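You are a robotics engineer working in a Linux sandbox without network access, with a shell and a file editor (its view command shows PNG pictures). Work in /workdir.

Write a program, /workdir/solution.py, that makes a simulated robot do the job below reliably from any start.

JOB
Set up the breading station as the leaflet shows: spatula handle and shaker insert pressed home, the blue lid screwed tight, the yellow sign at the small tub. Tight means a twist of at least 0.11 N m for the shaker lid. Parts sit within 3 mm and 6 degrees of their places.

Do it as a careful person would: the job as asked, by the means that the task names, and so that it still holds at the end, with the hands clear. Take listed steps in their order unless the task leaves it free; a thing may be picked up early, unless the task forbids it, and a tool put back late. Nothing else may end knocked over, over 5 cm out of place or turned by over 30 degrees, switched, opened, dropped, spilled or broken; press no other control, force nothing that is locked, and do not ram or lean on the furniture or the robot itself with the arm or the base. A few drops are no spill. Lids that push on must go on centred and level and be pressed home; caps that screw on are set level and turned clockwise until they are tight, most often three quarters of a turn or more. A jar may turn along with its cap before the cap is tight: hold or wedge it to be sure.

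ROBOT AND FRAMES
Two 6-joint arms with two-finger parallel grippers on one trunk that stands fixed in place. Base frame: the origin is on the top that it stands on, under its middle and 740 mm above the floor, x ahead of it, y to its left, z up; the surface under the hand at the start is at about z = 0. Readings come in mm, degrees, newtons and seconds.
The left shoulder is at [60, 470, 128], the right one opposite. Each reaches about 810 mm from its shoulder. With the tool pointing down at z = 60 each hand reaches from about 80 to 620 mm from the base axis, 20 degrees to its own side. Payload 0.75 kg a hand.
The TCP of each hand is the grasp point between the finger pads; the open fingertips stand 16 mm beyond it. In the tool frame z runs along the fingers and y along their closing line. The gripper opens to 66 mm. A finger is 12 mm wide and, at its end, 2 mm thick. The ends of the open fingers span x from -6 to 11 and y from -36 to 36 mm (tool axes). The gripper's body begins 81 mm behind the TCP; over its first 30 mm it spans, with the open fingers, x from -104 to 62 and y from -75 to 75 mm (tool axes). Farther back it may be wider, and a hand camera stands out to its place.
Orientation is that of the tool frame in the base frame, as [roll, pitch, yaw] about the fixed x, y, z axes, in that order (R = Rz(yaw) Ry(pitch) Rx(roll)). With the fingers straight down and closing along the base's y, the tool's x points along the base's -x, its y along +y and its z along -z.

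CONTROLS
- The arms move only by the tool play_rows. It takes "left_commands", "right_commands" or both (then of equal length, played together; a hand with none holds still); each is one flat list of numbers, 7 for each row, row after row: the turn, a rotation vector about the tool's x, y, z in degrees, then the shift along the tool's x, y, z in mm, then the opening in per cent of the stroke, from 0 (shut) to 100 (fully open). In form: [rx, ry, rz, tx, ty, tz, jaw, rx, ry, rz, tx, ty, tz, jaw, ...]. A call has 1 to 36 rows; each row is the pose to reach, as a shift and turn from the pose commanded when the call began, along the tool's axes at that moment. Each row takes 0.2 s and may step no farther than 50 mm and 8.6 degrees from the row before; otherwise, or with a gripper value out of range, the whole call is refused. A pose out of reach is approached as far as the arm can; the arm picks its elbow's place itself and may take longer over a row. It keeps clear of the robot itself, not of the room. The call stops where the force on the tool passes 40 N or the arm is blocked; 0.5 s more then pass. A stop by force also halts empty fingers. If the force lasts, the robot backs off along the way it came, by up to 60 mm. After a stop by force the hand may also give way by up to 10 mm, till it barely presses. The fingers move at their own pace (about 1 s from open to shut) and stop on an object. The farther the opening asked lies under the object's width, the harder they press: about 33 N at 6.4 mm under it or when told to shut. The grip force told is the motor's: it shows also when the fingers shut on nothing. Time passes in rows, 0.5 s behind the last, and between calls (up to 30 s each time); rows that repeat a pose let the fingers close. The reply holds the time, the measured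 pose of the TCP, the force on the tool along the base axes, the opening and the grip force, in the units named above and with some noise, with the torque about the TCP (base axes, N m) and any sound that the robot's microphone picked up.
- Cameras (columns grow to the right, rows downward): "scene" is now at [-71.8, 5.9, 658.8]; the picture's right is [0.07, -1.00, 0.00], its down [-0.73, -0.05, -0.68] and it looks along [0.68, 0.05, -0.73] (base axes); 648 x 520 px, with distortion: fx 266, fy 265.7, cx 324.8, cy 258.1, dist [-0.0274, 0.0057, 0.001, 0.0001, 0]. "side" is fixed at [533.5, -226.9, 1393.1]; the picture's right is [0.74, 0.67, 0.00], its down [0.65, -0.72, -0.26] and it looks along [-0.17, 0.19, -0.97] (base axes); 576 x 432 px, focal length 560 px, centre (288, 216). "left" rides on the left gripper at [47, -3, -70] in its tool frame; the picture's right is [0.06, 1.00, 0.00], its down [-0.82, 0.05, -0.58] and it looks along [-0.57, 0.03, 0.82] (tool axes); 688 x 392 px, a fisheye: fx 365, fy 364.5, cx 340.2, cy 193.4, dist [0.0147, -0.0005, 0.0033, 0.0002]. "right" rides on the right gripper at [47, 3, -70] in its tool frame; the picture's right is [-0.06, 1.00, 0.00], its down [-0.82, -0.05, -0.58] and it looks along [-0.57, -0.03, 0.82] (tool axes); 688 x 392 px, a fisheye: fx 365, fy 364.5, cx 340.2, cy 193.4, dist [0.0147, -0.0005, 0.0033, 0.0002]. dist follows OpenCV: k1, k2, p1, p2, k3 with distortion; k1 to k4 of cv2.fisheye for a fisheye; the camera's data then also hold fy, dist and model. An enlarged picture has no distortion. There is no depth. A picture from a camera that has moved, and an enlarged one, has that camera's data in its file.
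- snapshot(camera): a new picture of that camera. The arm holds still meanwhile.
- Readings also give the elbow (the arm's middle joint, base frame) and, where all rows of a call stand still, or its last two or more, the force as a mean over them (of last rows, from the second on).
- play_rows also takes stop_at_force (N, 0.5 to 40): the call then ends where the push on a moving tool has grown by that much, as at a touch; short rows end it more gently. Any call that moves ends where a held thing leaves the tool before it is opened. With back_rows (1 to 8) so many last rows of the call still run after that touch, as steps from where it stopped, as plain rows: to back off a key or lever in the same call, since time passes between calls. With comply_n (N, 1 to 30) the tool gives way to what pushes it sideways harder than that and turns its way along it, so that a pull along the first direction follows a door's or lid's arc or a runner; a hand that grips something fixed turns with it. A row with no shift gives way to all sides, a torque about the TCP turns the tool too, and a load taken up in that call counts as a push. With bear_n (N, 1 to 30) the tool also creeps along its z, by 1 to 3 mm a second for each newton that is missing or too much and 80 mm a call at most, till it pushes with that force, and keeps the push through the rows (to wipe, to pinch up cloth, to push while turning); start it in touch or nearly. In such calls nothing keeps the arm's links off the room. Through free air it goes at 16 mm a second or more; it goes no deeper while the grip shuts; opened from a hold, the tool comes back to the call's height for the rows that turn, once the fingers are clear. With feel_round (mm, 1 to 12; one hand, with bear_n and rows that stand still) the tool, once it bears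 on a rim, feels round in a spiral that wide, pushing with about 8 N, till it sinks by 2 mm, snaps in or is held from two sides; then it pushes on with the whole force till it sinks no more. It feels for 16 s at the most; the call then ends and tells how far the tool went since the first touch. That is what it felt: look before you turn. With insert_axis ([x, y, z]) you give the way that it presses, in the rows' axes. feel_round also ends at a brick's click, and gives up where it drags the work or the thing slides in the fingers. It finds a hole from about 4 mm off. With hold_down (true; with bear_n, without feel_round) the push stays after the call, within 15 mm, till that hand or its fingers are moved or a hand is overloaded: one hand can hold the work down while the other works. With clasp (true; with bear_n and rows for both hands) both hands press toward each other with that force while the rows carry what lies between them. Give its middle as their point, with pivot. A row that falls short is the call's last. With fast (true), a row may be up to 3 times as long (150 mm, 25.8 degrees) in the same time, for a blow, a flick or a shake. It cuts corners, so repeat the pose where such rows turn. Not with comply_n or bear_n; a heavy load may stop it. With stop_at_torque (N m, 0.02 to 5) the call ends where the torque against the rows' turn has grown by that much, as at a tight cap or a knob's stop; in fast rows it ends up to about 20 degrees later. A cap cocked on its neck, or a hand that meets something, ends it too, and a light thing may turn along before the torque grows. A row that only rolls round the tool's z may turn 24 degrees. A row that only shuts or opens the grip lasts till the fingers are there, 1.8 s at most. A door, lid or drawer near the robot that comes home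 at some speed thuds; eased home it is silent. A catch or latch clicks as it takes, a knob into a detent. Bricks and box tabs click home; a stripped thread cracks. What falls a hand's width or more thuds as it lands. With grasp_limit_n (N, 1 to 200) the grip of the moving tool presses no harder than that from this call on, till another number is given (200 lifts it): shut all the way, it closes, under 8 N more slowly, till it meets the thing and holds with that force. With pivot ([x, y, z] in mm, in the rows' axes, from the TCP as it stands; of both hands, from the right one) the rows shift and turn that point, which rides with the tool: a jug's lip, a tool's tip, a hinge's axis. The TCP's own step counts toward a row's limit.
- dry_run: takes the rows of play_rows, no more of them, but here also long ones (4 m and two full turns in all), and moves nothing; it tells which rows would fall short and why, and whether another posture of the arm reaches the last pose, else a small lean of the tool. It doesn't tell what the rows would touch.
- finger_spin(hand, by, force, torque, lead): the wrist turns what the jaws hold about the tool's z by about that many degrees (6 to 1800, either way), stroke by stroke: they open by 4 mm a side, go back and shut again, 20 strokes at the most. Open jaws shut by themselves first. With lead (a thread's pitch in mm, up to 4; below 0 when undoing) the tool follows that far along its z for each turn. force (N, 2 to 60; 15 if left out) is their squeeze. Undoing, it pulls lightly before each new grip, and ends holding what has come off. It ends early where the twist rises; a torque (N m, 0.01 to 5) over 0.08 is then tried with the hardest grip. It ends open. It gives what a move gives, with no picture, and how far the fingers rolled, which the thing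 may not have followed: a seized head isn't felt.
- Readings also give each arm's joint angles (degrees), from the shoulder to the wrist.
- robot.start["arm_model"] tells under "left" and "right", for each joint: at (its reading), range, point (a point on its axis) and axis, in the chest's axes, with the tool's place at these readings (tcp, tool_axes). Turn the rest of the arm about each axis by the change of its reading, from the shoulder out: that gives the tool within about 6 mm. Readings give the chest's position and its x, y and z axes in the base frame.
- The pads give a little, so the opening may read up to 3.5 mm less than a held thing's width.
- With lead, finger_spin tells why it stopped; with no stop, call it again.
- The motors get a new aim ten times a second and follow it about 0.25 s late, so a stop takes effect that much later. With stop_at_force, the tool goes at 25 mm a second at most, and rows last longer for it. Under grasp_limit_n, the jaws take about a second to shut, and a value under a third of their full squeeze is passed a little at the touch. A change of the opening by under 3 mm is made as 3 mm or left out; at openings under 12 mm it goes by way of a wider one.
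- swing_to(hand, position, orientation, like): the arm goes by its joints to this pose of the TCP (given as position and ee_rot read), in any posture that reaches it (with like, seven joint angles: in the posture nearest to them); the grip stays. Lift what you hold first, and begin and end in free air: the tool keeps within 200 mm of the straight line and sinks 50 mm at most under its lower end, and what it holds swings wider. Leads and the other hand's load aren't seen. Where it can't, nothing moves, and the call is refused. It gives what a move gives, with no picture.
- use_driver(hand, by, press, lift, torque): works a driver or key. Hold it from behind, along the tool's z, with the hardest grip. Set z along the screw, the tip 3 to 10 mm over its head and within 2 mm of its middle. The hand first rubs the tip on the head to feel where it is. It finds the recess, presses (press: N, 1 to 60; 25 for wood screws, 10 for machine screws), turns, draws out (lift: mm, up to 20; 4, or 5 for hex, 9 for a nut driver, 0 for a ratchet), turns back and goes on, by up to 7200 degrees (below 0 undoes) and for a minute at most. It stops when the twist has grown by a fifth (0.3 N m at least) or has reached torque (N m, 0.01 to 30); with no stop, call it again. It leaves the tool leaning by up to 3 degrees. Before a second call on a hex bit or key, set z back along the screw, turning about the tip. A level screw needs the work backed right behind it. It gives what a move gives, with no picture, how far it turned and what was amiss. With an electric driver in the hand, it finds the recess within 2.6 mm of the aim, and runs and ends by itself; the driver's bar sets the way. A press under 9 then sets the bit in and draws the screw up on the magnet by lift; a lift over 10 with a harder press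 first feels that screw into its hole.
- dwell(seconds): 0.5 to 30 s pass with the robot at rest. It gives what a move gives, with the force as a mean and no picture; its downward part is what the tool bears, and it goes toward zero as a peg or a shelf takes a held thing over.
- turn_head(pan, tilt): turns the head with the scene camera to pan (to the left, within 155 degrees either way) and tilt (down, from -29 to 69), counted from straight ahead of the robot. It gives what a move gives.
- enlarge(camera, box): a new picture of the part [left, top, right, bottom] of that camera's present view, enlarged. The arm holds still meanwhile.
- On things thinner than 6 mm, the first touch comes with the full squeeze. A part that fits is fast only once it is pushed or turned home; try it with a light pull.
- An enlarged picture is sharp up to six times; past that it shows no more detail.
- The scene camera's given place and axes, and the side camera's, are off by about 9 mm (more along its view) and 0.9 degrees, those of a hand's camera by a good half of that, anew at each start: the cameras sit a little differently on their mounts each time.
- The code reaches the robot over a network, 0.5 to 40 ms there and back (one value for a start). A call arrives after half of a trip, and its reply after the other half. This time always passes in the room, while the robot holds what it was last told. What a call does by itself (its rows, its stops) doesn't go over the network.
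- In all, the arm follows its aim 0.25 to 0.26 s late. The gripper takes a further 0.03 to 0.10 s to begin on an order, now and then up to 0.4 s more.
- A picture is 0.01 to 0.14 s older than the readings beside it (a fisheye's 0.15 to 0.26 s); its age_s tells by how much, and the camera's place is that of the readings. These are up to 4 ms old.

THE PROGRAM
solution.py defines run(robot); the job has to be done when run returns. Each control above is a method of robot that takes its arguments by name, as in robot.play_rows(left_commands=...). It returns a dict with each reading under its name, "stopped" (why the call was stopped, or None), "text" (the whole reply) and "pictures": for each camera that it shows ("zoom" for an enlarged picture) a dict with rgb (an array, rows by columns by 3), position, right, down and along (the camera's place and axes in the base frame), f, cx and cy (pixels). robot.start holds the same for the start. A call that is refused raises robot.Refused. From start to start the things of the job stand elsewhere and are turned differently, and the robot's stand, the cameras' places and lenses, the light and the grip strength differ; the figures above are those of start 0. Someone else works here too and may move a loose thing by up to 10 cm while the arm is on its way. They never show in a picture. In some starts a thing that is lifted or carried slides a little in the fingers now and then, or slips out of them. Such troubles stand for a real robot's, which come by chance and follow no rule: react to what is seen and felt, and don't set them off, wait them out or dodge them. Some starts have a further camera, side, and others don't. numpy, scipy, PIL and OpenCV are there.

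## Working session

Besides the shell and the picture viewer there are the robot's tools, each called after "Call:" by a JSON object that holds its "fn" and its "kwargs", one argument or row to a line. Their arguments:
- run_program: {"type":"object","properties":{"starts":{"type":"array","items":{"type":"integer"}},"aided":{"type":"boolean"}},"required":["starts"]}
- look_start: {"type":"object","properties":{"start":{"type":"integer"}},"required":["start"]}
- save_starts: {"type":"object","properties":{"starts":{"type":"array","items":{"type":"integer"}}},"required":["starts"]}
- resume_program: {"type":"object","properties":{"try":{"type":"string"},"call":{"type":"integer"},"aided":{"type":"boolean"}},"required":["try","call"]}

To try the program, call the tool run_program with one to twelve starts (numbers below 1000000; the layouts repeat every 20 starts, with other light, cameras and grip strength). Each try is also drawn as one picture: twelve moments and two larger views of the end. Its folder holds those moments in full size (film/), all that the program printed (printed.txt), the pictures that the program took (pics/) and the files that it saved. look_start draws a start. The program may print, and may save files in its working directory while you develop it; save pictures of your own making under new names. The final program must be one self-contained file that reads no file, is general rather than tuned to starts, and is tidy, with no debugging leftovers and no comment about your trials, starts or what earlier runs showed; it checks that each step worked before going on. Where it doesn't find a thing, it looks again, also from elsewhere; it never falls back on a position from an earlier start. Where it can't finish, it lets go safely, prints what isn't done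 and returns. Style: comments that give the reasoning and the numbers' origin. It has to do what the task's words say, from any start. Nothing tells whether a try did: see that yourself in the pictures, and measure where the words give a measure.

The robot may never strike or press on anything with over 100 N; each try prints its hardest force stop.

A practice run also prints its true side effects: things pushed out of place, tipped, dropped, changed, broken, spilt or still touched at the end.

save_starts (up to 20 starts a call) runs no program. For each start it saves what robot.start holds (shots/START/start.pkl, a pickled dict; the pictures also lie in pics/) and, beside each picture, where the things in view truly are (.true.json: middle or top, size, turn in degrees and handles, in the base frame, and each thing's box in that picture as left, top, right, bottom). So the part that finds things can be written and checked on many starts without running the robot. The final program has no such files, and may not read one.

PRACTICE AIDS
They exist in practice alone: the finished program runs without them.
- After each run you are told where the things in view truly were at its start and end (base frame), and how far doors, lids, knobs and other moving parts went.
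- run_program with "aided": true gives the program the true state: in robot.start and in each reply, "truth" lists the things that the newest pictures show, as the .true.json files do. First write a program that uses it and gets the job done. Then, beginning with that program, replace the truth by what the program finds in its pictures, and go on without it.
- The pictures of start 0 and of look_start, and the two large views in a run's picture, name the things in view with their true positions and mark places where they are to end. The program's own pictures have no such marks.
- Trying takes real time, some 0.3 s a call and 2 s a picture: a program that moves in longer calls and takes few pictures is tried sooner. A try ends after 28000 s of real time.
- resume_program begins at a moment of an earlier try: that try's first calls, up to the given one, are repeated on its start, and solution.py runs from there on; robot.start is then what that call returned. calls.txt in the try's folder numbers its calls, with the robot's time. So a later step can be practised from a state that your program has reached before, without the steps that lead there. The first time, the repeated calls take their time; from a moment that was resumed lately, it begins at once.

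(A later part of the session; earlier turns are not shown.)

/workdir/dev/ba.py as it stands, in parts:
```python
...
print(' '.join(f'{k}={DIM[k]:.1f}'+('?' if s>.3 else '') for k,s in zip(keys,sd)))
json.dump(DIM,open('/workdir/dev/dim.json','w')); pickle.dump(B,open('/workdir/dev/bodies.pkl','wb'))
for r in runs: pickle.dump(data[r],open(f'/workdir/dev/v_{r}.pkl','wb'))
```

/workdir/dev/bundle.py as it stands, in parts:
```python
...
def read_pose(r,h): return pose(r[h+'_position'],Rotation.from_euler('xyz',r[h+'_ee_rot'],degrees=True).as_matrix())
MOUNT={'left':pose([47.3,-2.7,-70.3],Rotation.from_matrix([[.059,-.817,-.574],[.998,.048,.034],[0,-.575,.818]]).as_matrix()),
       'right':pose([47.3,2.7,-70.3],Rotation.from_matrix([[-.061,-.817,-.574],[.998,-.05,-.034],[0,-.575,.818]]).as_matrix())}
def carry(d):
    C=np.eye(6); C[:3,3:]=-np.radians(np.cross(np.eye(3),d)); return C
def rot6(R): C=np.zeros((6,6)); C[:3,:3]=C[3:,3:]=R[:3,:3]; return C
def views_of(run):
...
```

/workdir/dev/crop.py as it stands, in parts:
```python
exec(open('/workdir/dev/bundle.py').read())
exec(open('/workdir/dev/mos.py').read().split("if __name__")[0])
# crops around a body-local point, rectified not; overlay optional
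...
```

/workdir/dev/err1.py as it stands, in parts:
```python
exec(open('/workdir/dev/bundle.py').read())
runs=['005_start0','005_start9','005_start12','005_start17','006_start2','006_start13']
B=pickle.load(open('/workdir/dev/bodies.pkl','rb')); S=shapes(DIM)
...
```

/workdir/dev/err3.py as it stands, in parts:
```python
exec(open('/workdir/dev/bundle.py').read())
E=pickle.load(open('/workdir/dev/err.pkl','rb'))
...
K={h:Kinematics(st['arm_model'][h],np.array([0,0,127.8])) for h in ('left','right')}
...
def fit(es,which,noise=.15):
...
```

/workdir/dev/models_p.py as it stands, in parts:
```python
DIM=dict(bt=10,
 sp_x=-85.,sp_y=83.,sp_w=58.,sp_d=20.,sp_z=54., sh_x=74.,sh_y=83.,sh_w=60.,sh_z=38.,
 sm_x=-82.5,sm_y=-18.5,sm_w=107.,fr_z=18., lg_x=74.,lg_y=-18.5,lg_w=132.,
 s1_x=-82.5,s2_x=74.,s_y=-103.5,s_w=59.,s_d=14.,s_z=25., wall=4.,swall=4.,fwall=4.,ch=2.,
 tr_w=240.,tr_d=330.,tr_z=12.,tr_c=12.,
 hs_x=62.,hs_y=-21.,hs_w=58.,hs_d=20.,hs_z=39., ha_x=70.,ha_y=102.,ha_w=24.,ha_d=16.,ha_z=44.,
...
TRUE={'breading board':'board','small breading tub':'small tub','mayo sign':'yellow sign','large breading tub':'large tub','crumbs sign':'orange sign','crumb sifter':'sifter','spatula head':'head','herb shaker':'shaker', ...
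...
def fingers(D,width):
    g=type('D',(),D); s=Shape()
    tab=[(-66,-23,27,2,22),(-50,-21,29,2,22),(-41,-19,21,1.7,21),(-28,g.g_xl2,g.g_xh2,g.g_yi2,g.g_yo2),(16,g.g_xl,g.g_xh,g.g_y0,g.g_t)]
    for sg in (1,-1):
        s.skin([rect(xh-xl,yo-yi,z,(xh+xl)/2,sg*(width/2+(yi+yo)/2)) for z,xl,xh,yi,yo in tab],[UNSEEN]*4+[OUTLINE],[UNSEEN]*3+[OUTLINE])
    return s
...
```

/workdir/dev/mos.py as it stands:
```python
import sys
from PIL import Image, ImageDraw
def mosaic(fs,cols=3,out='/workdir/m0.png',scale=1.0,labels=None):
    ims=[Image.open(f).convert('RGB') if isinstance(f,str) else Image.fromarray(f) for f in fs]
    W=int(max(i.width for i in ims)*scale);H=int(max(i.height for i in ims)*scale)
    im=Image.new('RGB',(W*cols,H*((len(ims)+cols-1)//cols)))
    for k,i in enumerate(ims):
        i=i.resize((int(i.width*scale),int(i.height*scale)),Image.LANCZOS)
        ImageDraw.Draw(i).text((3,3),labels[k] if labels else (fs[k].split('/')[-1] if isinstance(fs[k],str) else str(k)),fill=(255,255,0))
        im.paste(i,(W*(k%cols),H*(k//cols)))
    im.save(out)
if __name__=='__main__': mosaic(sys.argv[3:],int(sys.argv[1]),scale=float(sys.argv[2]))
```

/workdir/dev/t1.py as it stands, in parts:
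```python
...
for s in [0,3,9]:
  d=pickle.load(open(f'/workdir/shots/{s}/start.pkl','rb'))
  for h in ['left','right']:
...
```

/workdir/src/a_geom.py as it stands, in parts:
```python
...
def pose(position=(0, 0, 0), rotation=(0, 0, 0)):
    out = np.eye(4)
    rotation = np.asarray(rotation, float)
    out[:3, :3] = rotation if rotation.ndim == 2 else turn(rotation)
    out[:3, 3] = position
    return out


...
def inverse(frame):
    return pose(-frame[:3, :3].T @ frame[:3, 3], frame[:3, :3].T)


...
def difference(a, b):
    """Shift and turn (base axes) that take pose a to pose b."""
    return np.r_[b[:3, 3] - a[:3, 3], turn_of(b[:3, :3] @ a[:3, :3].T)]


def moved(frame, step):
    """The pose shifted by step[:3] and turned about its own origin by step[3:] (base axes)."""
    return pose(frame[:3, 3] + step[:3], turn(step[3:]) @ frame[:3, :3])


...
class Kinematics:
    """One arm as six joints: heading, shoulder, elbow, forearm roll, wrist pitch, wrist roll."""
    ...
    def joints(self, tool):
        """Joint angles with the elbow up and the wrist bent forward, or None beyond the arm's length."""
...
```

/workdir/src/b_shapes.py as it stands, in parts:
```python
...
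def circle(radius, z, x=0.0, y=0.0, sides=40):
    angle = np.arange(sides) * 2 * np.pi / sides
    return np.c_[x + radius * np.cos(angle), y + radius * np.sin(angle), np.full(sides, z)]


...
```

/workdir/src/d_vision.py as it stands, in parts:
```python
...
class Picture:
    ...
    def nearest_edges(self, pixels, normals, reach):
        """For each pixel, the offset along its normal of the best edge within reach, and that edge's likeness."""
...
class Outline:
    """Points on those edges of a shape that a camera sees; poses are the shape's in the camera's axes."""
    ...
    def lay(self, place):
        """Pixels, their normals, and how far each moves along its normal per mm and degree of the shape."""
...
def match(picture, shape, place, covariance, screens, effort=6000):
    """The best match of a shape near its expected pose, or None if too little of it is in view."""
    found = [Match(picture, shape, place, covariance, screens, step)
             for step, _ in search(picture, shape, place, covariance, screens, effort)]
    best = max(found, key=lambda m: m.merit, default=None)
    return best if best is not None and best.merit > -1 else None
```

```bash
cd /workdir; export OMP_NUM_THREADS=1 OPENBLAS_NUM_THREADS=1; cat > dev/err4.py <<'EOF'
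__name__='x'
exec(open('/workdir/dev/err3.py').read())
W=['off','mount','base','sag','gain','len']
for run in sorted({e['run'] for e in E}):
    for h in ('left','right'):
        es=[e for e in E if e['run']==run and e['cam']==h and e['q']>.55 and (e['i']<150)]
        x,chi,rows=fit(es,W); R=np.array([carry(read_pose(e['read'],h)[:3,3]-e['stated'][:3,3])@(y-F@x) for F,y,_,_,e in rows])
        print(run[4:],h[0],x[:6].round(1),x[6:12].round(1),x[12:18].round(1),x[19:21].round(2),(x[24:30]*100).round(1),x[30:].round(1),(1.48*np.median(np.abs(R),0)).round(2))
for run in ('006_start2','006_start13'):
    es=[e for e in E if e['run']==run and e['cam']=='left' and e['q']>.55]
    x,chi,rows=fit(es,W); pq=None
    for F,y,_,Jc,e in rows:
        if e['i']<146 or e['i']>180: continue
        T=read_pose(e['read'],'left'); q=K['left'].joints(T)
        print(e['i'],(q-pq).round(1) if pq is not None else '',(carry(T[:3,3]-e['stated'][:3,3])@(y-F@x)).round(2),np.linalg.solve(Jc,y-F@x).round(2),round(e['q'],2)); pq=q
EOF
python3 dev/err4.py
```

```text
start0 l [-0.6 -0.6  0.6  3.6 -1.2  2.6] [-0.8  0.3  5.5  0.2 -0.2  0.4] [-2.5 -5.3  1.7  0.3  0.1 -0.1] [ 0.08 -0.03] [ 0.4 -0.1  0.3  0.2  0.5  0.1] [0.7 0.9] [0.51 0.79 0.36 0.17 0.15 0.17]
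start0 r [ 0.5  0.4 -0.7 -1.4  1.5 -0.7] [-1.5  1.  -7.2 -0.3  0.4  0.2] [ 3.1  0.1 -1.2 -0.3  0.5  0.1] [-0.08 -0.01] [-0.7 -0.3 -0.3  0.3 -0.8 -0.2] [-0.8 -1.9] [0.65 1.19 1.   0.25 0.25 0.18]
start12 l [ 0.8 -0.4  0.2 -2.5  1.6  4. ] [ 3.5 -1.8  8.5  0.6 -0.3  0.5] [ 6.7  0.6  1.3 -0.3  0.   0.1] [0.04 0.06] [ 0.2  0.  -0.2  0.2  0.1  0. ] [1.4 0.9] [0.69 0.77 0.5  0.21 0.2  0.14]
start12 r [-0.9  0.9 -0.1  2.3  0.2 -2.1] [-2.7  4.   7.   0.2  0.4 -0.1] [ 0.4 -1.5 -1.8  0.5 -0.5 -0.1] [ 0.03 -0.1 ] [ 0.2 -0.1  0.5  0.3 -0.5  0.1] [-1.1 -1.7] [1.66 0.53 1.7  0.27 0.4  0.16]
start17 l [-0.8  0.2  0.5  2.5 -0.3 -0.9] [ 3.6  4.7 -0.4 -0.2  0.4  0. ] [ 2.8 -1.1  1.6  0.  -0.5 -0.1] [0.01 0.08] [ 0.1 -0.2 -0.3  0.  -0.4  0.1] [1.3 1. ] [0.48 0.69 0.54 0.12 0.11 0.08]
start17 r [-0.3 -0.5  0.1  2.3  0.2 -0.9] [ 2.1 -3.8  0.4 -0.3  0.1 -0.1] [ 4.2 -2.9 -0.2 -0.7  0.5 -0. ] [-0.04  0.03] [-0.2 -0.1  0.1  0.5 -0.  -0. ] [-0.8 -1.9] [0.74 0.61 0.59 0.11 0.18 0.06]
start9 l [ 0.1  0.5  0.1 -0.6  0.7 -0.8] [ 0.1 -2.1  1.4  0.1 -0.  -0.2] [ 3.7  0.2  0.6 -0.4 -0.5  0. ] [ 0.03 -0.04] [ 0.   0.3  0.4 -0.2  0.3 -0.1] [ 0.  -0.6] [0.39 0.56 0.86 0.17 0.3  0.19]
start9 r [-0.7 -1.2  0.8  1.7 -0.7 -3.3] [-5.8  4.3  9.6 -0.1  0.1 -0.4] [ 1.3 -0.5 -1.4 -0.1  0.3 -0.1] [ 0.06 -0.03] [ 0.3  0.2  0.2  0.2 -0.3  0. ] [-0.1 -0.8] [0.89 1.17 1.31 0.26 0.23 0.18]
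start13 l [ 0.7  0.8  0.3 -2.1  0.7  2. ] [-3.3 -0.7 -4.9  0.1 -0.2  0.3] [ 3.3  2.3  1.9 -0.  -0.4  0.1] [-0.04 -0.04] [ 0.  -0.2 -0.3 -0.1 -0.3  0. ] [ 0.5 -0.9] [0.38 0.22 0.5  0.15 0.12 0.09]
start13 r [ 0.7  0.1 -0.4 -2.5  1.8 -0.9] [ 1.1  7.2 -0.3 -0.3 -0.1 -0.3] [ 2.6  1.4 -1.5 -0.5  0.6  0.1] [-0.02 -0.12] [-0.2  0.2  0.3  0.1  0.5 -0. ] [-0.7 -0.2] [0.39 0.35 0.34 0.18 0.12 0.09]
start2 l [-1.   0.9 -0.5  3.3 -1.   0.9] [-2.4 -2.2 -5.2 -0.6 -0.   0.2] [-3.8 -2.8  0.3  0.5 -0.2 -0.1] [-0.05 -0.03] [ 0.4 -0.  -0.3 -0.4  0.1  0.1] [ 1.2 -1.5] [0.41 0.38 0.31 0.11 0.16 0.06]
start2 r [ 0.5  0.1  0.4 -1.7 -0.8  4.1] [-1.3 -2.1  4.7  0.2 -0.8  0.3] [-1.   1.4 -1.8 -0.2 -0.1  0. ] [ 0.03 -0.1 ] [-0.2  0.   0.4  0.1  0.1 -0. ] [-1.  -0.6] [0.45 0.42 0.41 0.14 0.17 0.09]
147  [ 0.11  0.12  0.34  0.04 -0.04  0.01] [-0.   -0.02 -0.05  0.06  0.07 -0.04] 0.6
148 [0. 0. 0. 0. 0. 0.] [-0.63  0.49 -0.29 -0.03 -0.18  0.01] [-0.07 -0.22  0.33  0.11 -0.27 -0.11] 0.87
151 [ -2.1  26.  -38.4   3.3  21.1 -23.6] [-0.02  0.05  0.2   0.1   0.02 -0.03] [-0.02  0.05 -0.11  0.05  0.15  0.  ] 0.79
153 [-0.1  1.2 -1.2  0.4  0.2 -0.3] [-0.13  0.39  0.15  0.08  0.13 -0.03] [ 0.04  0.03 -0.07 -0.04  0.19  0.07] 0.8
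155 [ 0.2 -0.2 -0.2 -1.1  0.9  0.2] [ 0.03  0.07  0.22  0.04  0.05 -0.02] [ 0.01  0.04 -0.1  -0.01  0.13  0.03] 0.79
157 [-0.3  0.1  0.3  0.6 -1.2 -0.2] [-0.19  0.1   0.16  0.05  0.09  0.04] [ 0.01  0.02 -0.07 -0.04  0.14 -0.03] 0.8
159 [-0.3 -0.3  0.2 -0.1  0.6  0.4] [-0.1   0.03  0.12  0.03 -0.01 -0.02] [-0.02 -0.01 -0.01  0.03  0.03 -0.  ] 0.8
161 [ 0.6  0.4 -0.6  0.  -0.   0. ] [ 0.04  0.18  0.24  0.07  0.06 -0.03] [ 0.02  0.04 -0.11  0.01  0.16  0.04] 0.81
163 [-0.2 -0.7  0.6  0.4  0.3  0.3] [ 0.39 -0.39  0.15 -0.03 -0.11 -0.01] [-0.02  0.04 -0.1   0.06 -0.04 -0.02] 0.81
165 [-0.4  0.4 -0.3 -0.6 -0.3 -0.4] [ 0.15 -0.03  0.04  0.01  0.05  0.05] [ 0.02  0.06 -0.1  -0.03  0.08 -0.02] 0.82
167 [ 0.3 -0.   0.2  0.5  0.  -0.2] [ 0.59 -0.41  0.45 -0.05 -0.06 -0.03] [ 0.01  0.08 -0.22  0.01  0.06  0.04] 0.8
169 [-0.2  0.1 -0.1  0.  -0.2  0.3] [0.06 0.14 0.11 0.04 0.02 0.04] [ 0.01  0.02 -0.05  0.02  0.07 -0.03] 0.8
171 [ 0.  -0.2  0.3  0.2  0.6 -0.3] [ 0.19  0.16  0.01  0.03  0.06 -0.01] [ 0.04  0.05 -0.09 -0.02  0.1   0.05] 0.8
173 [-0.1 -0.4 -0.4 -0.1  0.1 -0.2] [-0.34 -0.04  0.13  0.11  0.   -0.  ] [-0.06  0.02 -0.05  0.07  0.12 -0.07] 0.81
175 [ 0.1  0.6  0.6  0.3 -0.7  0.2] [ 0.11  0.38  0.2   0.08  0.02 -0.04] [ 0.02  0.   -0.04  0.04  0.1   0.05] 0.8
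177 [ 0.7 -0.1 -0.6 -1.   0.5  0.5] [ 0.48  0.06  0.2  -0.05 -0.12 -0.04] [ 0.02 -0.03  0.    0.05 -0.09  0.06] 0.79
179 [-0.2  0.6 -0.3  0.1  0.2 -0.8] [ 0.03  0.3   0.34  0.05  0.04 -0.01] [ 0.03  0.   -0.07  0.01  0.13  0.03] 0.8
147  [-0.48 -0.18 -1.03 -0.03 -0.29 -0.04] [-0.18 -0.1   0.35  0.23 -0.47 -0.19] 0.61
148 [0. 0. 0. 0. 0. 0.] [-0.7   0.94 -0.45 -0.08 -0.07 -0.07] [ 0.01 -0.24  0.42 -0.01 -0.28  0.1 ] 0.84
151 [ -0.4  28.  -45.3   2.4  26.1 -21.8] [ 0.17  0.3   0.01  0.01  0.13 -0.05] [ 0.07  0.06 -0.1  -0.09  0.14  0.12] 0.78
153 [-0.4  1.3 -0.7  0.4 -0.1 -0.4] [ 0.3   0.06 -0.06 -0.03  0.11 -0.01] [ 0.07  0.08 -0.13 -0.1   0.1   0.08] 0.79
155 [ 0.4 -0.5  0.  -0.9  0.8 -0.1] [ 0.5  -0.62 -0.1  -0.2  -0.03 -0.02] [ 0.04  0.06 -0.08 -0.1  -0.15  0.06] 0.78
157 [-0.5  0.1 -0.1  0.4 -1.4 -0. ] [-0.41  0.38  0.73  0.14  0.12  0.01] [-0.01  0.02 -0.18 -0.    0.34 -0.02] 0.7
159 [-0.2 -0.2  1.1 -0.3  0.3  0.4] [ 0.03 -0.27  0.06  0.02 -0.14 -0.02] [-0.06 -0.   -0.01  0.12 -0.06 -0.04] 0.69
161 [ 0.7  0.4 -1.4  0.1 -0.1 -0. ] [-0.39 -0.57  0.45 -0.1   0.16 -0.01] [-0.    0.07 -0.21 -0.18  0.17  0.01] 0.78
163 [-0.3 -1.   1.6  0.4  0.1  0.1] [ 0.53 -0.27 -0.06 -0.06  0.12  0.01] [ 0.08  0.17 -0.28 -0.13  0.14  0.07] 0.72
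165 [-0.4  0.6 -1.  -0.7  0.6 -0. ] [ 0.01  0.13 -0.04  0.05  0.07  0.05] [ 0.02  0.05 -0.08 -0.02  0.11 -0.03] 0.69
167 [ 0.3  0.2  0.   0.6 -0.2 -0.2] [-0.02  0.13 -0.09  0.04  0.14  0.01] [ 0.04  0.09 -0.13 -0.08  0.17  0.03] 0.72
169 [-0.4  0.2  0.4  0.2 -0.9 -0.1] [ 0.01 -0.02  0.47  0.07 -0.    0.01] [-0.02  0.05 -0.18  0.04  0.18 -0.03] 0.7
171 [ 0.1  0.  -0.7 -0.   1.4 -0.4] [ 0.16  0.36 -0.06  0.01  0.12  0.02] [ 0.07  0.03 -0.05 -0.09  0.1   0.05] 0.74
173 [-0.1 -0.1 -0.6 -0.1  0.2  0. ] [ 0.14 -0.2   0.46  0.01 -0.03  0.02] [-0.01  0.05 -0.18  0.03  0.11 -0.03] 0.7
175 [ 0.1  0.4  0.1  0.2 -0.5  0.2] [-0.01  0.15  0.01  0.06  0.14 -0.01] [ 0.04  0.1  -0.17 -0.07  0.21  0.05] 0.74
177 [ 0.8 -0.1  0.7 -0.8  0.1  0.5] [ 0.4  -0.3  -0.25 -0.1  -0.   -0.04] [ 0.03  0.06 -0.06 -0.06 -0.07  0.07] 0.77
179 [-0.1  0.1  0.3 -0.1 -0.2 -0.8] [ 0.11  0.02 -0.26 -0.01  0.07 -0.03] [ 0.03  0.06 -0.05 -0.06  0.03  0.06] 0.77
```

```bash
cd /workdir
python3 - <<'EOF'
import pickle,sys
sys.path.insert(0,'dev')
from mos import mosaic
import numpy as np
L=pickle.load(open('runs/007_start5/log.pkl','rb'))
ims=[];lab=[]
for i,(n,kw,r) in enumerate(L):
    if 'left_position' in r: last=r
    if n in('snapshot','enlarge'):
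        p=list(r['pictures'].values())[0]; print(i,n,kw,last['left_grip_width'],last['right_grip_width'],p['rgb'].shape)
        ims.append((255*(p['rgb']/255.)**.6).astype(np.uint8)); lab.append(str(i))
mosaic(ims[-12:],4,labels=lab[-12:],scale=.7)
EOF
```

```text
6 snapshot {'camera': 'right'} 65.9 65.9 (392, 688, 3)
7 enlarge {'camera': 'right', 'box': [230, 130, 490, 390]} 65.9 65.9 (688, 688, 3)
8 enlarge {'camera': 'scene', 'box': [250, 90, 400, 240]} 65.9 65.9 (520, 648, 3)
11 snapshot {'camera': 'right'} 65.9 65.9 (392, 688, 3)
12 enlarge {'camera': 'right', 'box': [230, 130, 490, 390]} 65.9 65.9 (688, 688, 3)
13 enlarge {'camera': 'scene', 'box': [250, 90, 400, 240]} 65.9 65.9 (520, 648, 3)
16 snapshot {'camera': 'right'} 65.9 65.9 (392, 688, 3)
17 enlarge {'camera': 'right', 'box': [230, 130, 490, 390]} 65.9 65.9 (688, 688, 3)
18 enlarge {'camera': 'scene', 'box': [250, 90, 400, 240]} 65.9 65.9 (520, 648, 3)
21 snapshot {'camera': 'right'} 65.9 65.9 (392, 688, 3)
22 enlarge {'camera': 'right', 'box': [230, 130, 490, 390]} 65.9 65.9 (688, 688, 3)
23 enlarge {'camera': 'scene', 'box': [250, 90, 400, 240]} 65.9 65.9 (520, 648, 3)
26 snapshot {'camera': 'right'} 65.9 65.9 (392, 688, 3)
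27 enlarge {'camera': 'right', 'box': [230, 130, 490, 390]} 65.9 65.9 (688, 688, 3)
28 enlarge {'camera': 'scene', 'box': [250, 90, 400, 240]} 65.9 65.9 (520, 648, 3)
31 snapshot {'camera': 'left'} 65.9 65.9 (392, 688, 3)
32 enlarge {'camera': 'left', 'box': [190, 60, 490, 360]} 65.9 65.9 (688, 688, 3)
33 snapshot {'camera': 'right'} 65.9 65.9 (392, 688, 3)
34 enlarge {'camera': 'right', 'box': [190, 60, 490, 360]} 65.9 65.9 (688, 688, 3)
36 snapshot {'camera': 'left'} 33.0 33.0 (392, 688, 3)
37 enlarge {'camera': 'left', 'box': [190, 60, 490, 360]} 33.0 33.0 (688, 688, 3)
38 snapshot {'camera': 'right'} 33.0 33.0 (392, 688, 3)
39 enlarge {'camera': 'right', 'box': [190, 60, 490, 360]} 33.0 33.0 (688, 688, 3)
41 snapshot {'camera': 'left'} 0.0 0.0 (392, 688, 3)
42 enlarge {'camera': 'left', 'box': [190, 60, 490, 360]} 0.0 0.0 (688, 688, 3)
43 snapshot {'camera': 'right'} 0.0 0.0 (392, 688, 3)
44 enlarge {'camera': 'right', 'box': [190, 60, 490, 360]} 0.0 0.0 (688, 688, 3)
```

View /workdir/m0.png

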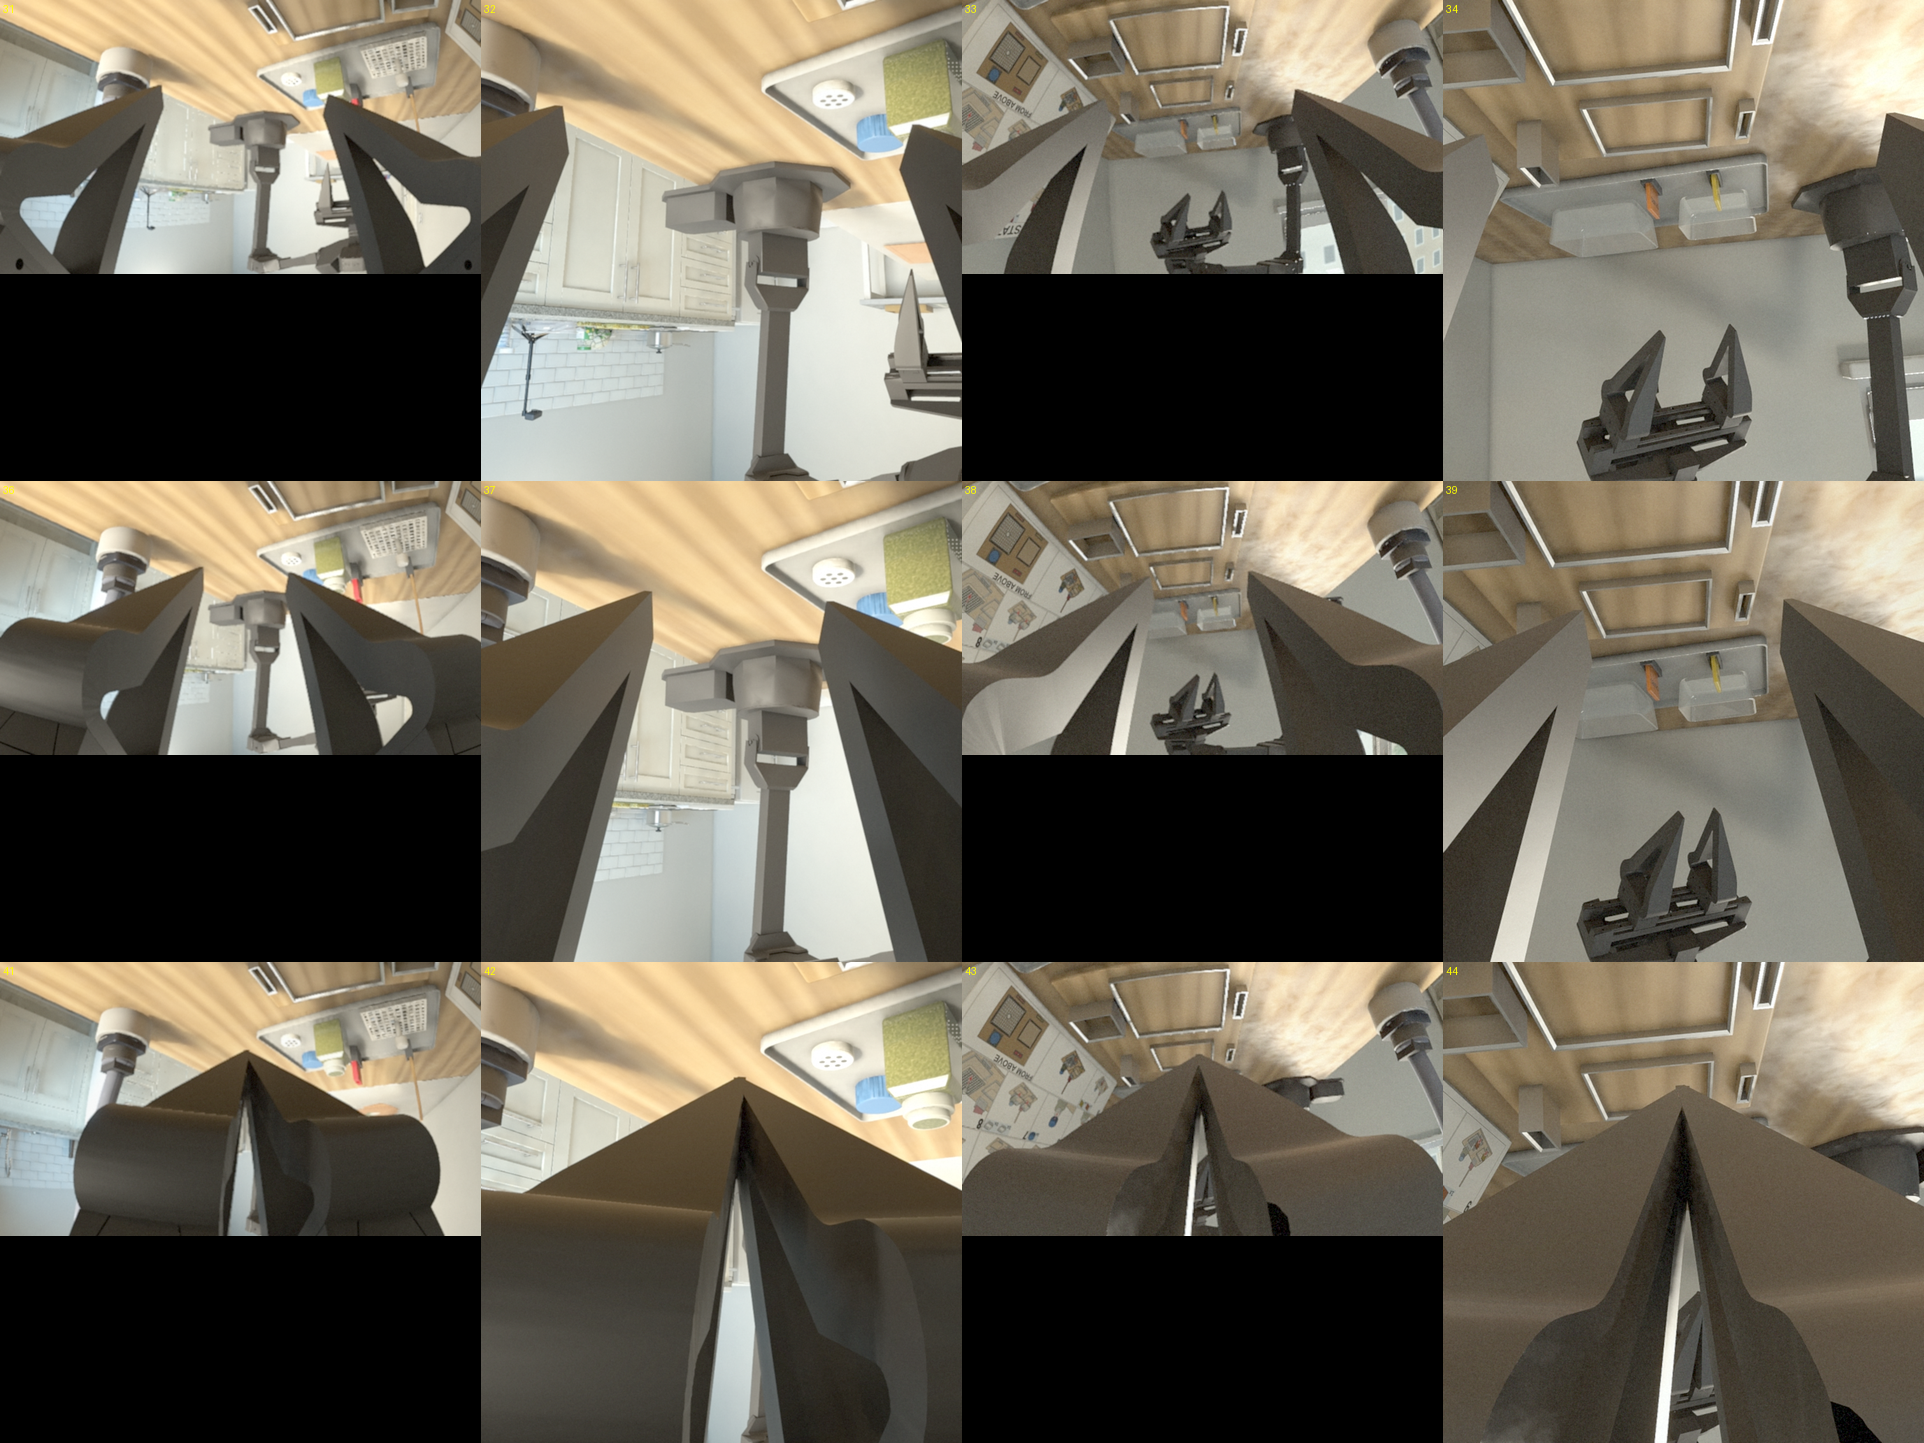

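```bash
cd /workdir; export OMP_NUM_THREADS=1 OPENBLAS_NUM_THREADS=1; cat > dev/fing.py <<'EOF'
exec(open('/workdir/dev/bundle.py').read())
exec(open('/workdir/dev/mos.py').read().split("if __name__")[0])
G={}
for s in range(20):
    st=pickle.load(open(f'/workdir/shots/{s}/start.pkl','rb'))
    for h in ('left','right'):
        G[s,h]=[(st['pictures'][h],st[h+'_grip_width'])]
        if s<3: print(h,difference(MOUNT[h],inverse(read_pose(st,h))@Picture(st['pictures'][h]).stated))
for run in ['007_start5','005_start0','005_start9','005_start12','005_start17']:
    V,_=views_of(run); s=int(run.split('start')[1])
    for h in ('left','right'):
        vs=[v for v in V if v['cam']==h]
        vs=[v for v in vs if v['read'][h+'_grip_width']<60 or v['zoom']][-6:]
        G[s,h]+=[(v['data'],v['read'][h+'_grip_width']) for v in vs]
keys=[k for k in DIM if k.startswith('g_')]
M={k:MOUNT[k[1]].copy() for k in G}; none=np.zeros((0,4,3))
# the stated mount of an enlarged picture looks another way: keep each picture's turn from the plain one
def cam(k,d):
    return M[k]@d['rel']
for (s,h),L in G.items():
    st=pickle.load(open(f'/workdir/shots/{s}/start.pkl','rb'))
for run in ['007_start5','005_start0','005_start9','005_start12','005_start17']:
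    V,_=views_of(run); s=int(run.split('start')[1])
    for v in V:
        if v['cam']!='scene':
            for d,w in G[s,v['cam']]:
                if d['rgb'].shape==v['data']['rgb'].shape and (d['rgb']==v['data']['rgb']).all(): d['rel']=pose(rotation=(inverse(read_pose(v['read'],v['cam'])@MOUNT[v['cam']])@Picture(d).stated)[:3,:3]) if v['zoom'] else np.eye(4)
for k,L in G.items():
    for d,w in L: d.setdefault('rel',np.eye(4))
P0=np.diag([4.5,4.5,4.5,.35,.35,.35])**2
for it,reach in enumerate([3,3,2,2,2,1.5,1.5,1.5,1.5]):
    N=len(keys)+6*len(G); A=np.zeros((N,N)); b=np.zeros(N); A[:len(keys),:len(keys)]=np.eye(len(keys))/2**2; Q=[]
    for gi,(k,L) in enumerate(G.items()):
        i=len(keys)+6*gi
        if it in(0,3):
            d,w=L[0]; C=MOUNT[k[1]]; H=-rot6(C.T)@carry(-C[:3,3]); m=match(Picture(d),fingers(DIM,w),inverse(C),H@P0@H.T+np.diag([1,1,1,.1,.1,.1])**2,none)
            M[k]=inverse(moved(inverse(C),m.step))
        A[i:i+6,i:i+6]+=np.linalg.inv(P0); b[i:i+6]+=np.linalg.inv(P0)@difference(M[k],MOUNT[k[1]])
        for d,w in L:
            pic=Picture(d); C=cam(k,d); S=fingers(DIM,w); place=inverse(C); o=Outline(pic,S,place,none)
            if len(o.points)<10: continue
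            px,nm,mv=o.lay(place); ppm=np.linalg.norm(mv[:,:3],axis=1); r=max(2,reach*np.median(ppm)*.5)
            off,like=pic.nearest_edges(px,nm,r); sc=np.hypot(.4,.1*ppm); wt=o.trust*like/(1+(off/np.maximum(sc,r/2.5))**2)**2/sc**2*.2
            J=[np.stack([(((lambda e:e[o.edge,0]*(1-o.share[:,None])+e[o.edge,1]*o.share[:,None])((fingers({**DIM,q:DIM[q]+.01},w).edges-S.edges)*100)@place[:3,:3].T)*mv[:,:3]).sum(1) for q in keys],1),mv@(-rot6(C.T)@carry(-C[:3,3]))]
            J=np.hstack(J); cols=list(range(len(keys)))+list(range(i,i+6)); A[np.ix_(cols,cols)]+=(J.T*wt)@J; b[cols]+=(J.T*wt)@off
            Q.append(np.sum(o.trust*like*np.exp(-.5*(off/(sc+.5))**2))/o.trust.sum())
    x=np.linalg.solve(A,b)
    for j,q in enumerate(keys): DIM[q]+=x[j]
    for gi,k in enumerate(G): M[k]=moved(M[k],x[len(keys)+6*gi:][:6])
    print(np.round([DIM[q] for q in keys],2),np.mean(Q).round(2),np.min(Q).round(2),flush=True)
print(keys,np.sqrt(np.diag(np.linalg.inv(A))[:len(keys)]))
D=np.array([rot6(MOUNT[k[1]].T)@difference(MOUNT[k[1]],M[k]) for k in G]); print('mean',D.mean(0),'sd',D.std(0))
for s in (0,12,17,9,13,2):
    for h in ('left','right'): print(s,h,D[list(G).index((s,h))].round(1))
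json.dump(DIM,open('/workdir/dev/dim.json','w'))
ims=[]
for k in [(5,'left'),(5,'right')]:
    for d,w in G[k][1:]:
        im=np.ascontiguousarray((255*(d['rgb']/255.)**.6).astype(np.uint8)); place=inverse(cam(k,d)); o=Outline(Picture(d),fingers(DIM,w),place,none)
        for p in o.lay(place)[0]: cv2.circle(im,tuple(np.rint(p*4).astype(int)),4,(0,255,0),-1,cv2.LINE_AA,2)
        if len(im)>400: ims.append(im)
mosaic(ims[:6],3,scale=.8)
EOF
python3 dev/fing.py
```

```text
left [-0.12  0.1   0.37 -0.06 -0.01  0.01]
right [ 0.79  0.07 -0.61 -0.05  0.02  0.05]
left [ 0.46 -0.23  0.4   0.05  0.04 -0.13]
right [ 0.08 -0.6  -0.77  0.07  0.08 -0.18]
left [ 0.36  0.08  0.3  -0.06  0.04  0.04]
right [ 0.37 -0.33 -0.89 -0.04  0.06  0.09]
[ -2.1    7.19   0.56   0.   -13.61  19.54   1.91  16.3 ] 0.37 0.05
[ -1.38   8.35   0.36  -0.07 -13.84  19.97   2.52  15.89] 0.49 0.15
[ -1.08   8.8    0.43  -0.13 -14.04  19.73   2.75  16.46] 0.58 0.34
[ -0.9    9.15   0.37  -0.18 -14.27  18.93   2.9   17.7 ] 0.65 0.31
[ -0.86   9.24   0.36  -0.22 -14.5   18.63   3.02  18.25] 0.77 0.41
[ -0.91   9.28   0.17  -0.21 -14.58  18.49   3.05  18.42] 0.8 0.48
[ -0.95   9.33  -0.05  -0.19 -14.61  18.41   3.07  18.51] 0.8 0.51
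[ -1.01   9.41  -0.4   -0.15 -14.6   18.34   3.08  18.58] 0.81 0.52
[ -1.05   9.4   -0.43  -0.13 -14.62  18.32   3.09  18.56] 0.8 0.53
['g_xl', 'g_xh', 'g_t', 'g_y0', 'g_xl2', 'g_xh2', 'g_yi2', 'g_yo2'] [0.58 0.58 0.11 0.02 0.58 0.58 0.03 0.1 ]
mean [ 0.19 -1.35  1.95  0.01 -0.01  0.03] sd [2.73 2.99 5.38 0.35 0.31 0.26]
0 left [-1.3 -1.   6.2  0.2  0.  -0.2]
0 right [-0.8  0.2 -6.8 -0.2  0.2  0.4]
12 left [ 3.2 -1.9  7.6  0.7  0.1  0.1]
12 right [-2.1  3.   9.2  0.3 -0.2  0.3]
17 left [ 4.   3.7 -0.1 -0.4  0.4  0.1]
17 right [ 1.7 -3.6  1.4 -0.   0.2  0.1]
9 left [ 0.7 -2.8  0.9 -0.  -0.5  0.3]
9 right [-4.7  3.4  8.5 -0.  -0.8  0.3]
13 left [-3.  -1.7 -4.2  0.  -0.2 -0.1]
13 right [ 0.7  5.5  1.  -0.4  0.  -0.2]
2 left [-2.1 -2.3 -5.3 -0.3  0.   0.2]
2 right [-2.3 -4.1  6.5 -0.  -0.2 -0.5]
```

View /workdir/m0.png

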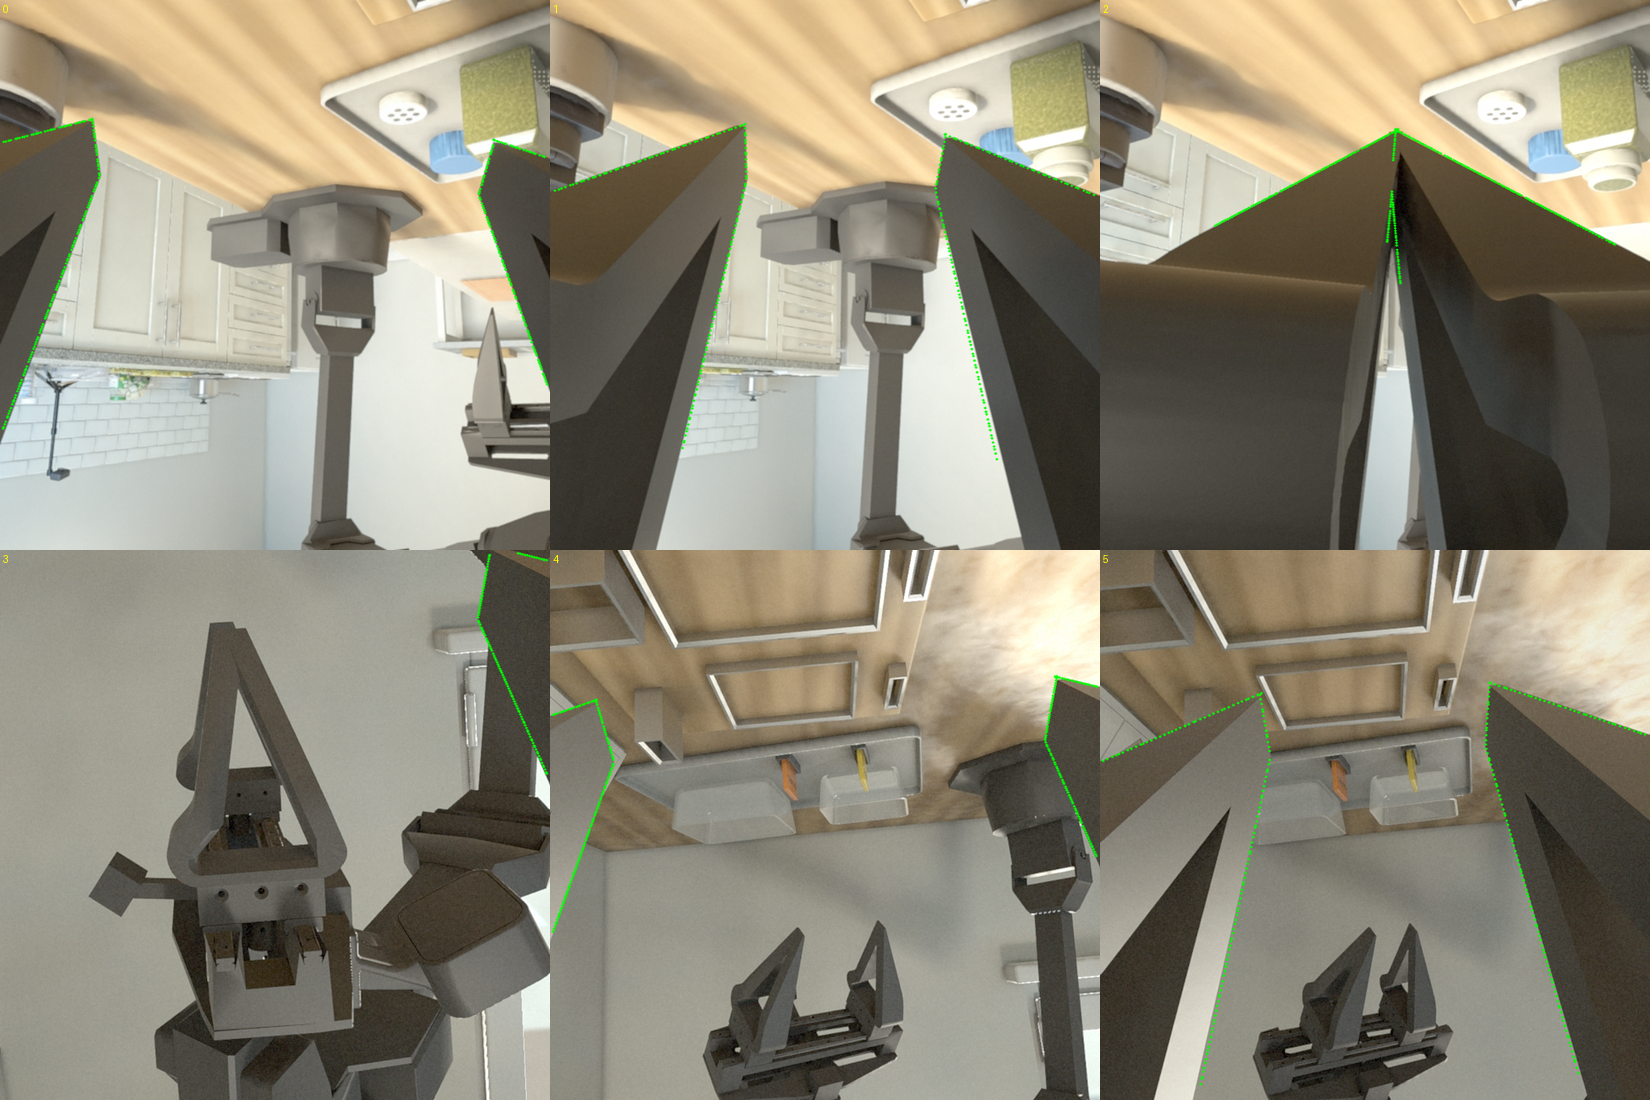

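```bash
cd /workdir
cat > dev/t6.py <<'EOF'
exec(open('/workdir/dev/bundle.py').read())
import glob
st=pickle.load(open('/workdir/shots/0/start.pkl','rb'))
K=Kinematics(st['arm_model']['left'],np.array([0,0,127.8])); print(K.limits.T,K.crook,K.shoulder,K.sign)
names=set()
for s in range(20):
    T={}
    for f in glob.glob(f'/workdir/shots/{s}/pics/*.true.json'):
        j=json.load(open(f)); j=j if isinstance(j,list) else j.get('things',j)
        for t in j: T[t['name']]=t
    o=[n for n in T if n not in TRUE and 'leaflet' not in n]
    lf=[t for n,t in T.items() if 'leaflet' in n][0]
    print(s,'board',T['breading board']['centre'][:2],T['breading board']['yaw'],'leaf',lf['centre'],lf['yaw'],lf['size'],'U',T['utensil tray']['centre'][:2],T['utensil tray']['yaw'],'T',T['tub tray']['centre'][:2],T['tub tray']['yaw'],[(n,T[n]['centre']) for n in o])
print(lf); print(T['breading board']); print(T['utensil tray'])
E=pickle.load(open('/workdir/dev/err.pkl','rb'))
for run in ('006_start2','005_start9'):
  for h in ('left','right'):
    D=np.array([difference(MOUNT[h],inverse(read_pose(e['read'],h))@e['stated']) for e in E if e['run']==run and e['cam']==h and not e['zoom']]); print(run,h,D.mean(0),D.std(0))
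EOF
python3 dev/t6.py
```

```text
[[-175. -104.    2. -175. -105. -175.]
 [ 175.   70.  178.  175.  126.  175.]] 11.216151390230014 [ 60.  470.  127.8] [-1.  1.  1. -1.  1. -1.]
0 board [373.0, 67.0] -90.0 leaf [623.0, 67.0, 133.0] -90.0 [420.0, 193.0, 265.0] U [368.0, -279.0] -75.0 T [367.0, 392.0] -77.0 []
1 board [373.0, 67.0] -90.0 leaf [623.0, 67.0, 133.0] -90.0 [420.0, 193.0, 265.0] U [343.0, -283.0] -73.0 T [369.0, 384.0] -76.0 []
2 board [373.0, 67.0] -90.0 leaf [623.0, 67.0, 133.0] -90.0 [420.0, 193.0, 265.0] U [366.0, -257.0] -81.0 T [368.0, 414.0] -79.0 []
3 board [323.0, 117.0] -90.0 leaf [573.0, 117.0, 133.0] -90.0 [420.0, 193.0, 265.0] U [315.0, -207.0] -81.0 T [336.0, 482.0] -95.0 []
4 board [373.0, 67.0] -90.0 leaf [623.0, 67.0, 133.0] -90.0 [420.0, 193.0, 265.0] U [352.0, -267.0] -87.0 T [394.0, 425.0] -91.0 []
5 board [373.0, 67.0] -90.0 leaf [623.0, 67.0, 133.0] -90.0 [420.0, 193.0, 265.0] U [362.0, -251.0] -83.0 T [379.0, 416.0] -82.0 []
6 board [373.0, 67.0] -90.0 leaf [623.0, 67.0, 133.0] -90.0 [420.0, 193.0, 265.0] U [364.0, -270.0] -84.0 T [357.0, 424.0] -80.0 []
7 board [373.0, 67.0] -90.0 leaf [630.0, 76.0, 133.0] -89.0 [420.0, 193.0, 265.0] U [364.0, -268.0] -82.0 T [383.0, 429.0] -67.0 []
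8 board [373.0, 67.0] -90.0 leaf [623.0, 67.0, 133.0] -90.0 [420.0, 193.0, 265.0] U [348.0, -284.0] -72.0 T [369.0, 401.0] -84.0 []Traceback (most recent call last):
  File "/workdir/dev/t6.py", line 12, in <module>
    lf=[t for n,t in T.items() if 'leaflet' in n][0]
       ~~~~~~~~~~~~~~~~~~~~~~~~~~~~~~~~~~~~~~~~~~^^^
IndexError: list index out of range
```

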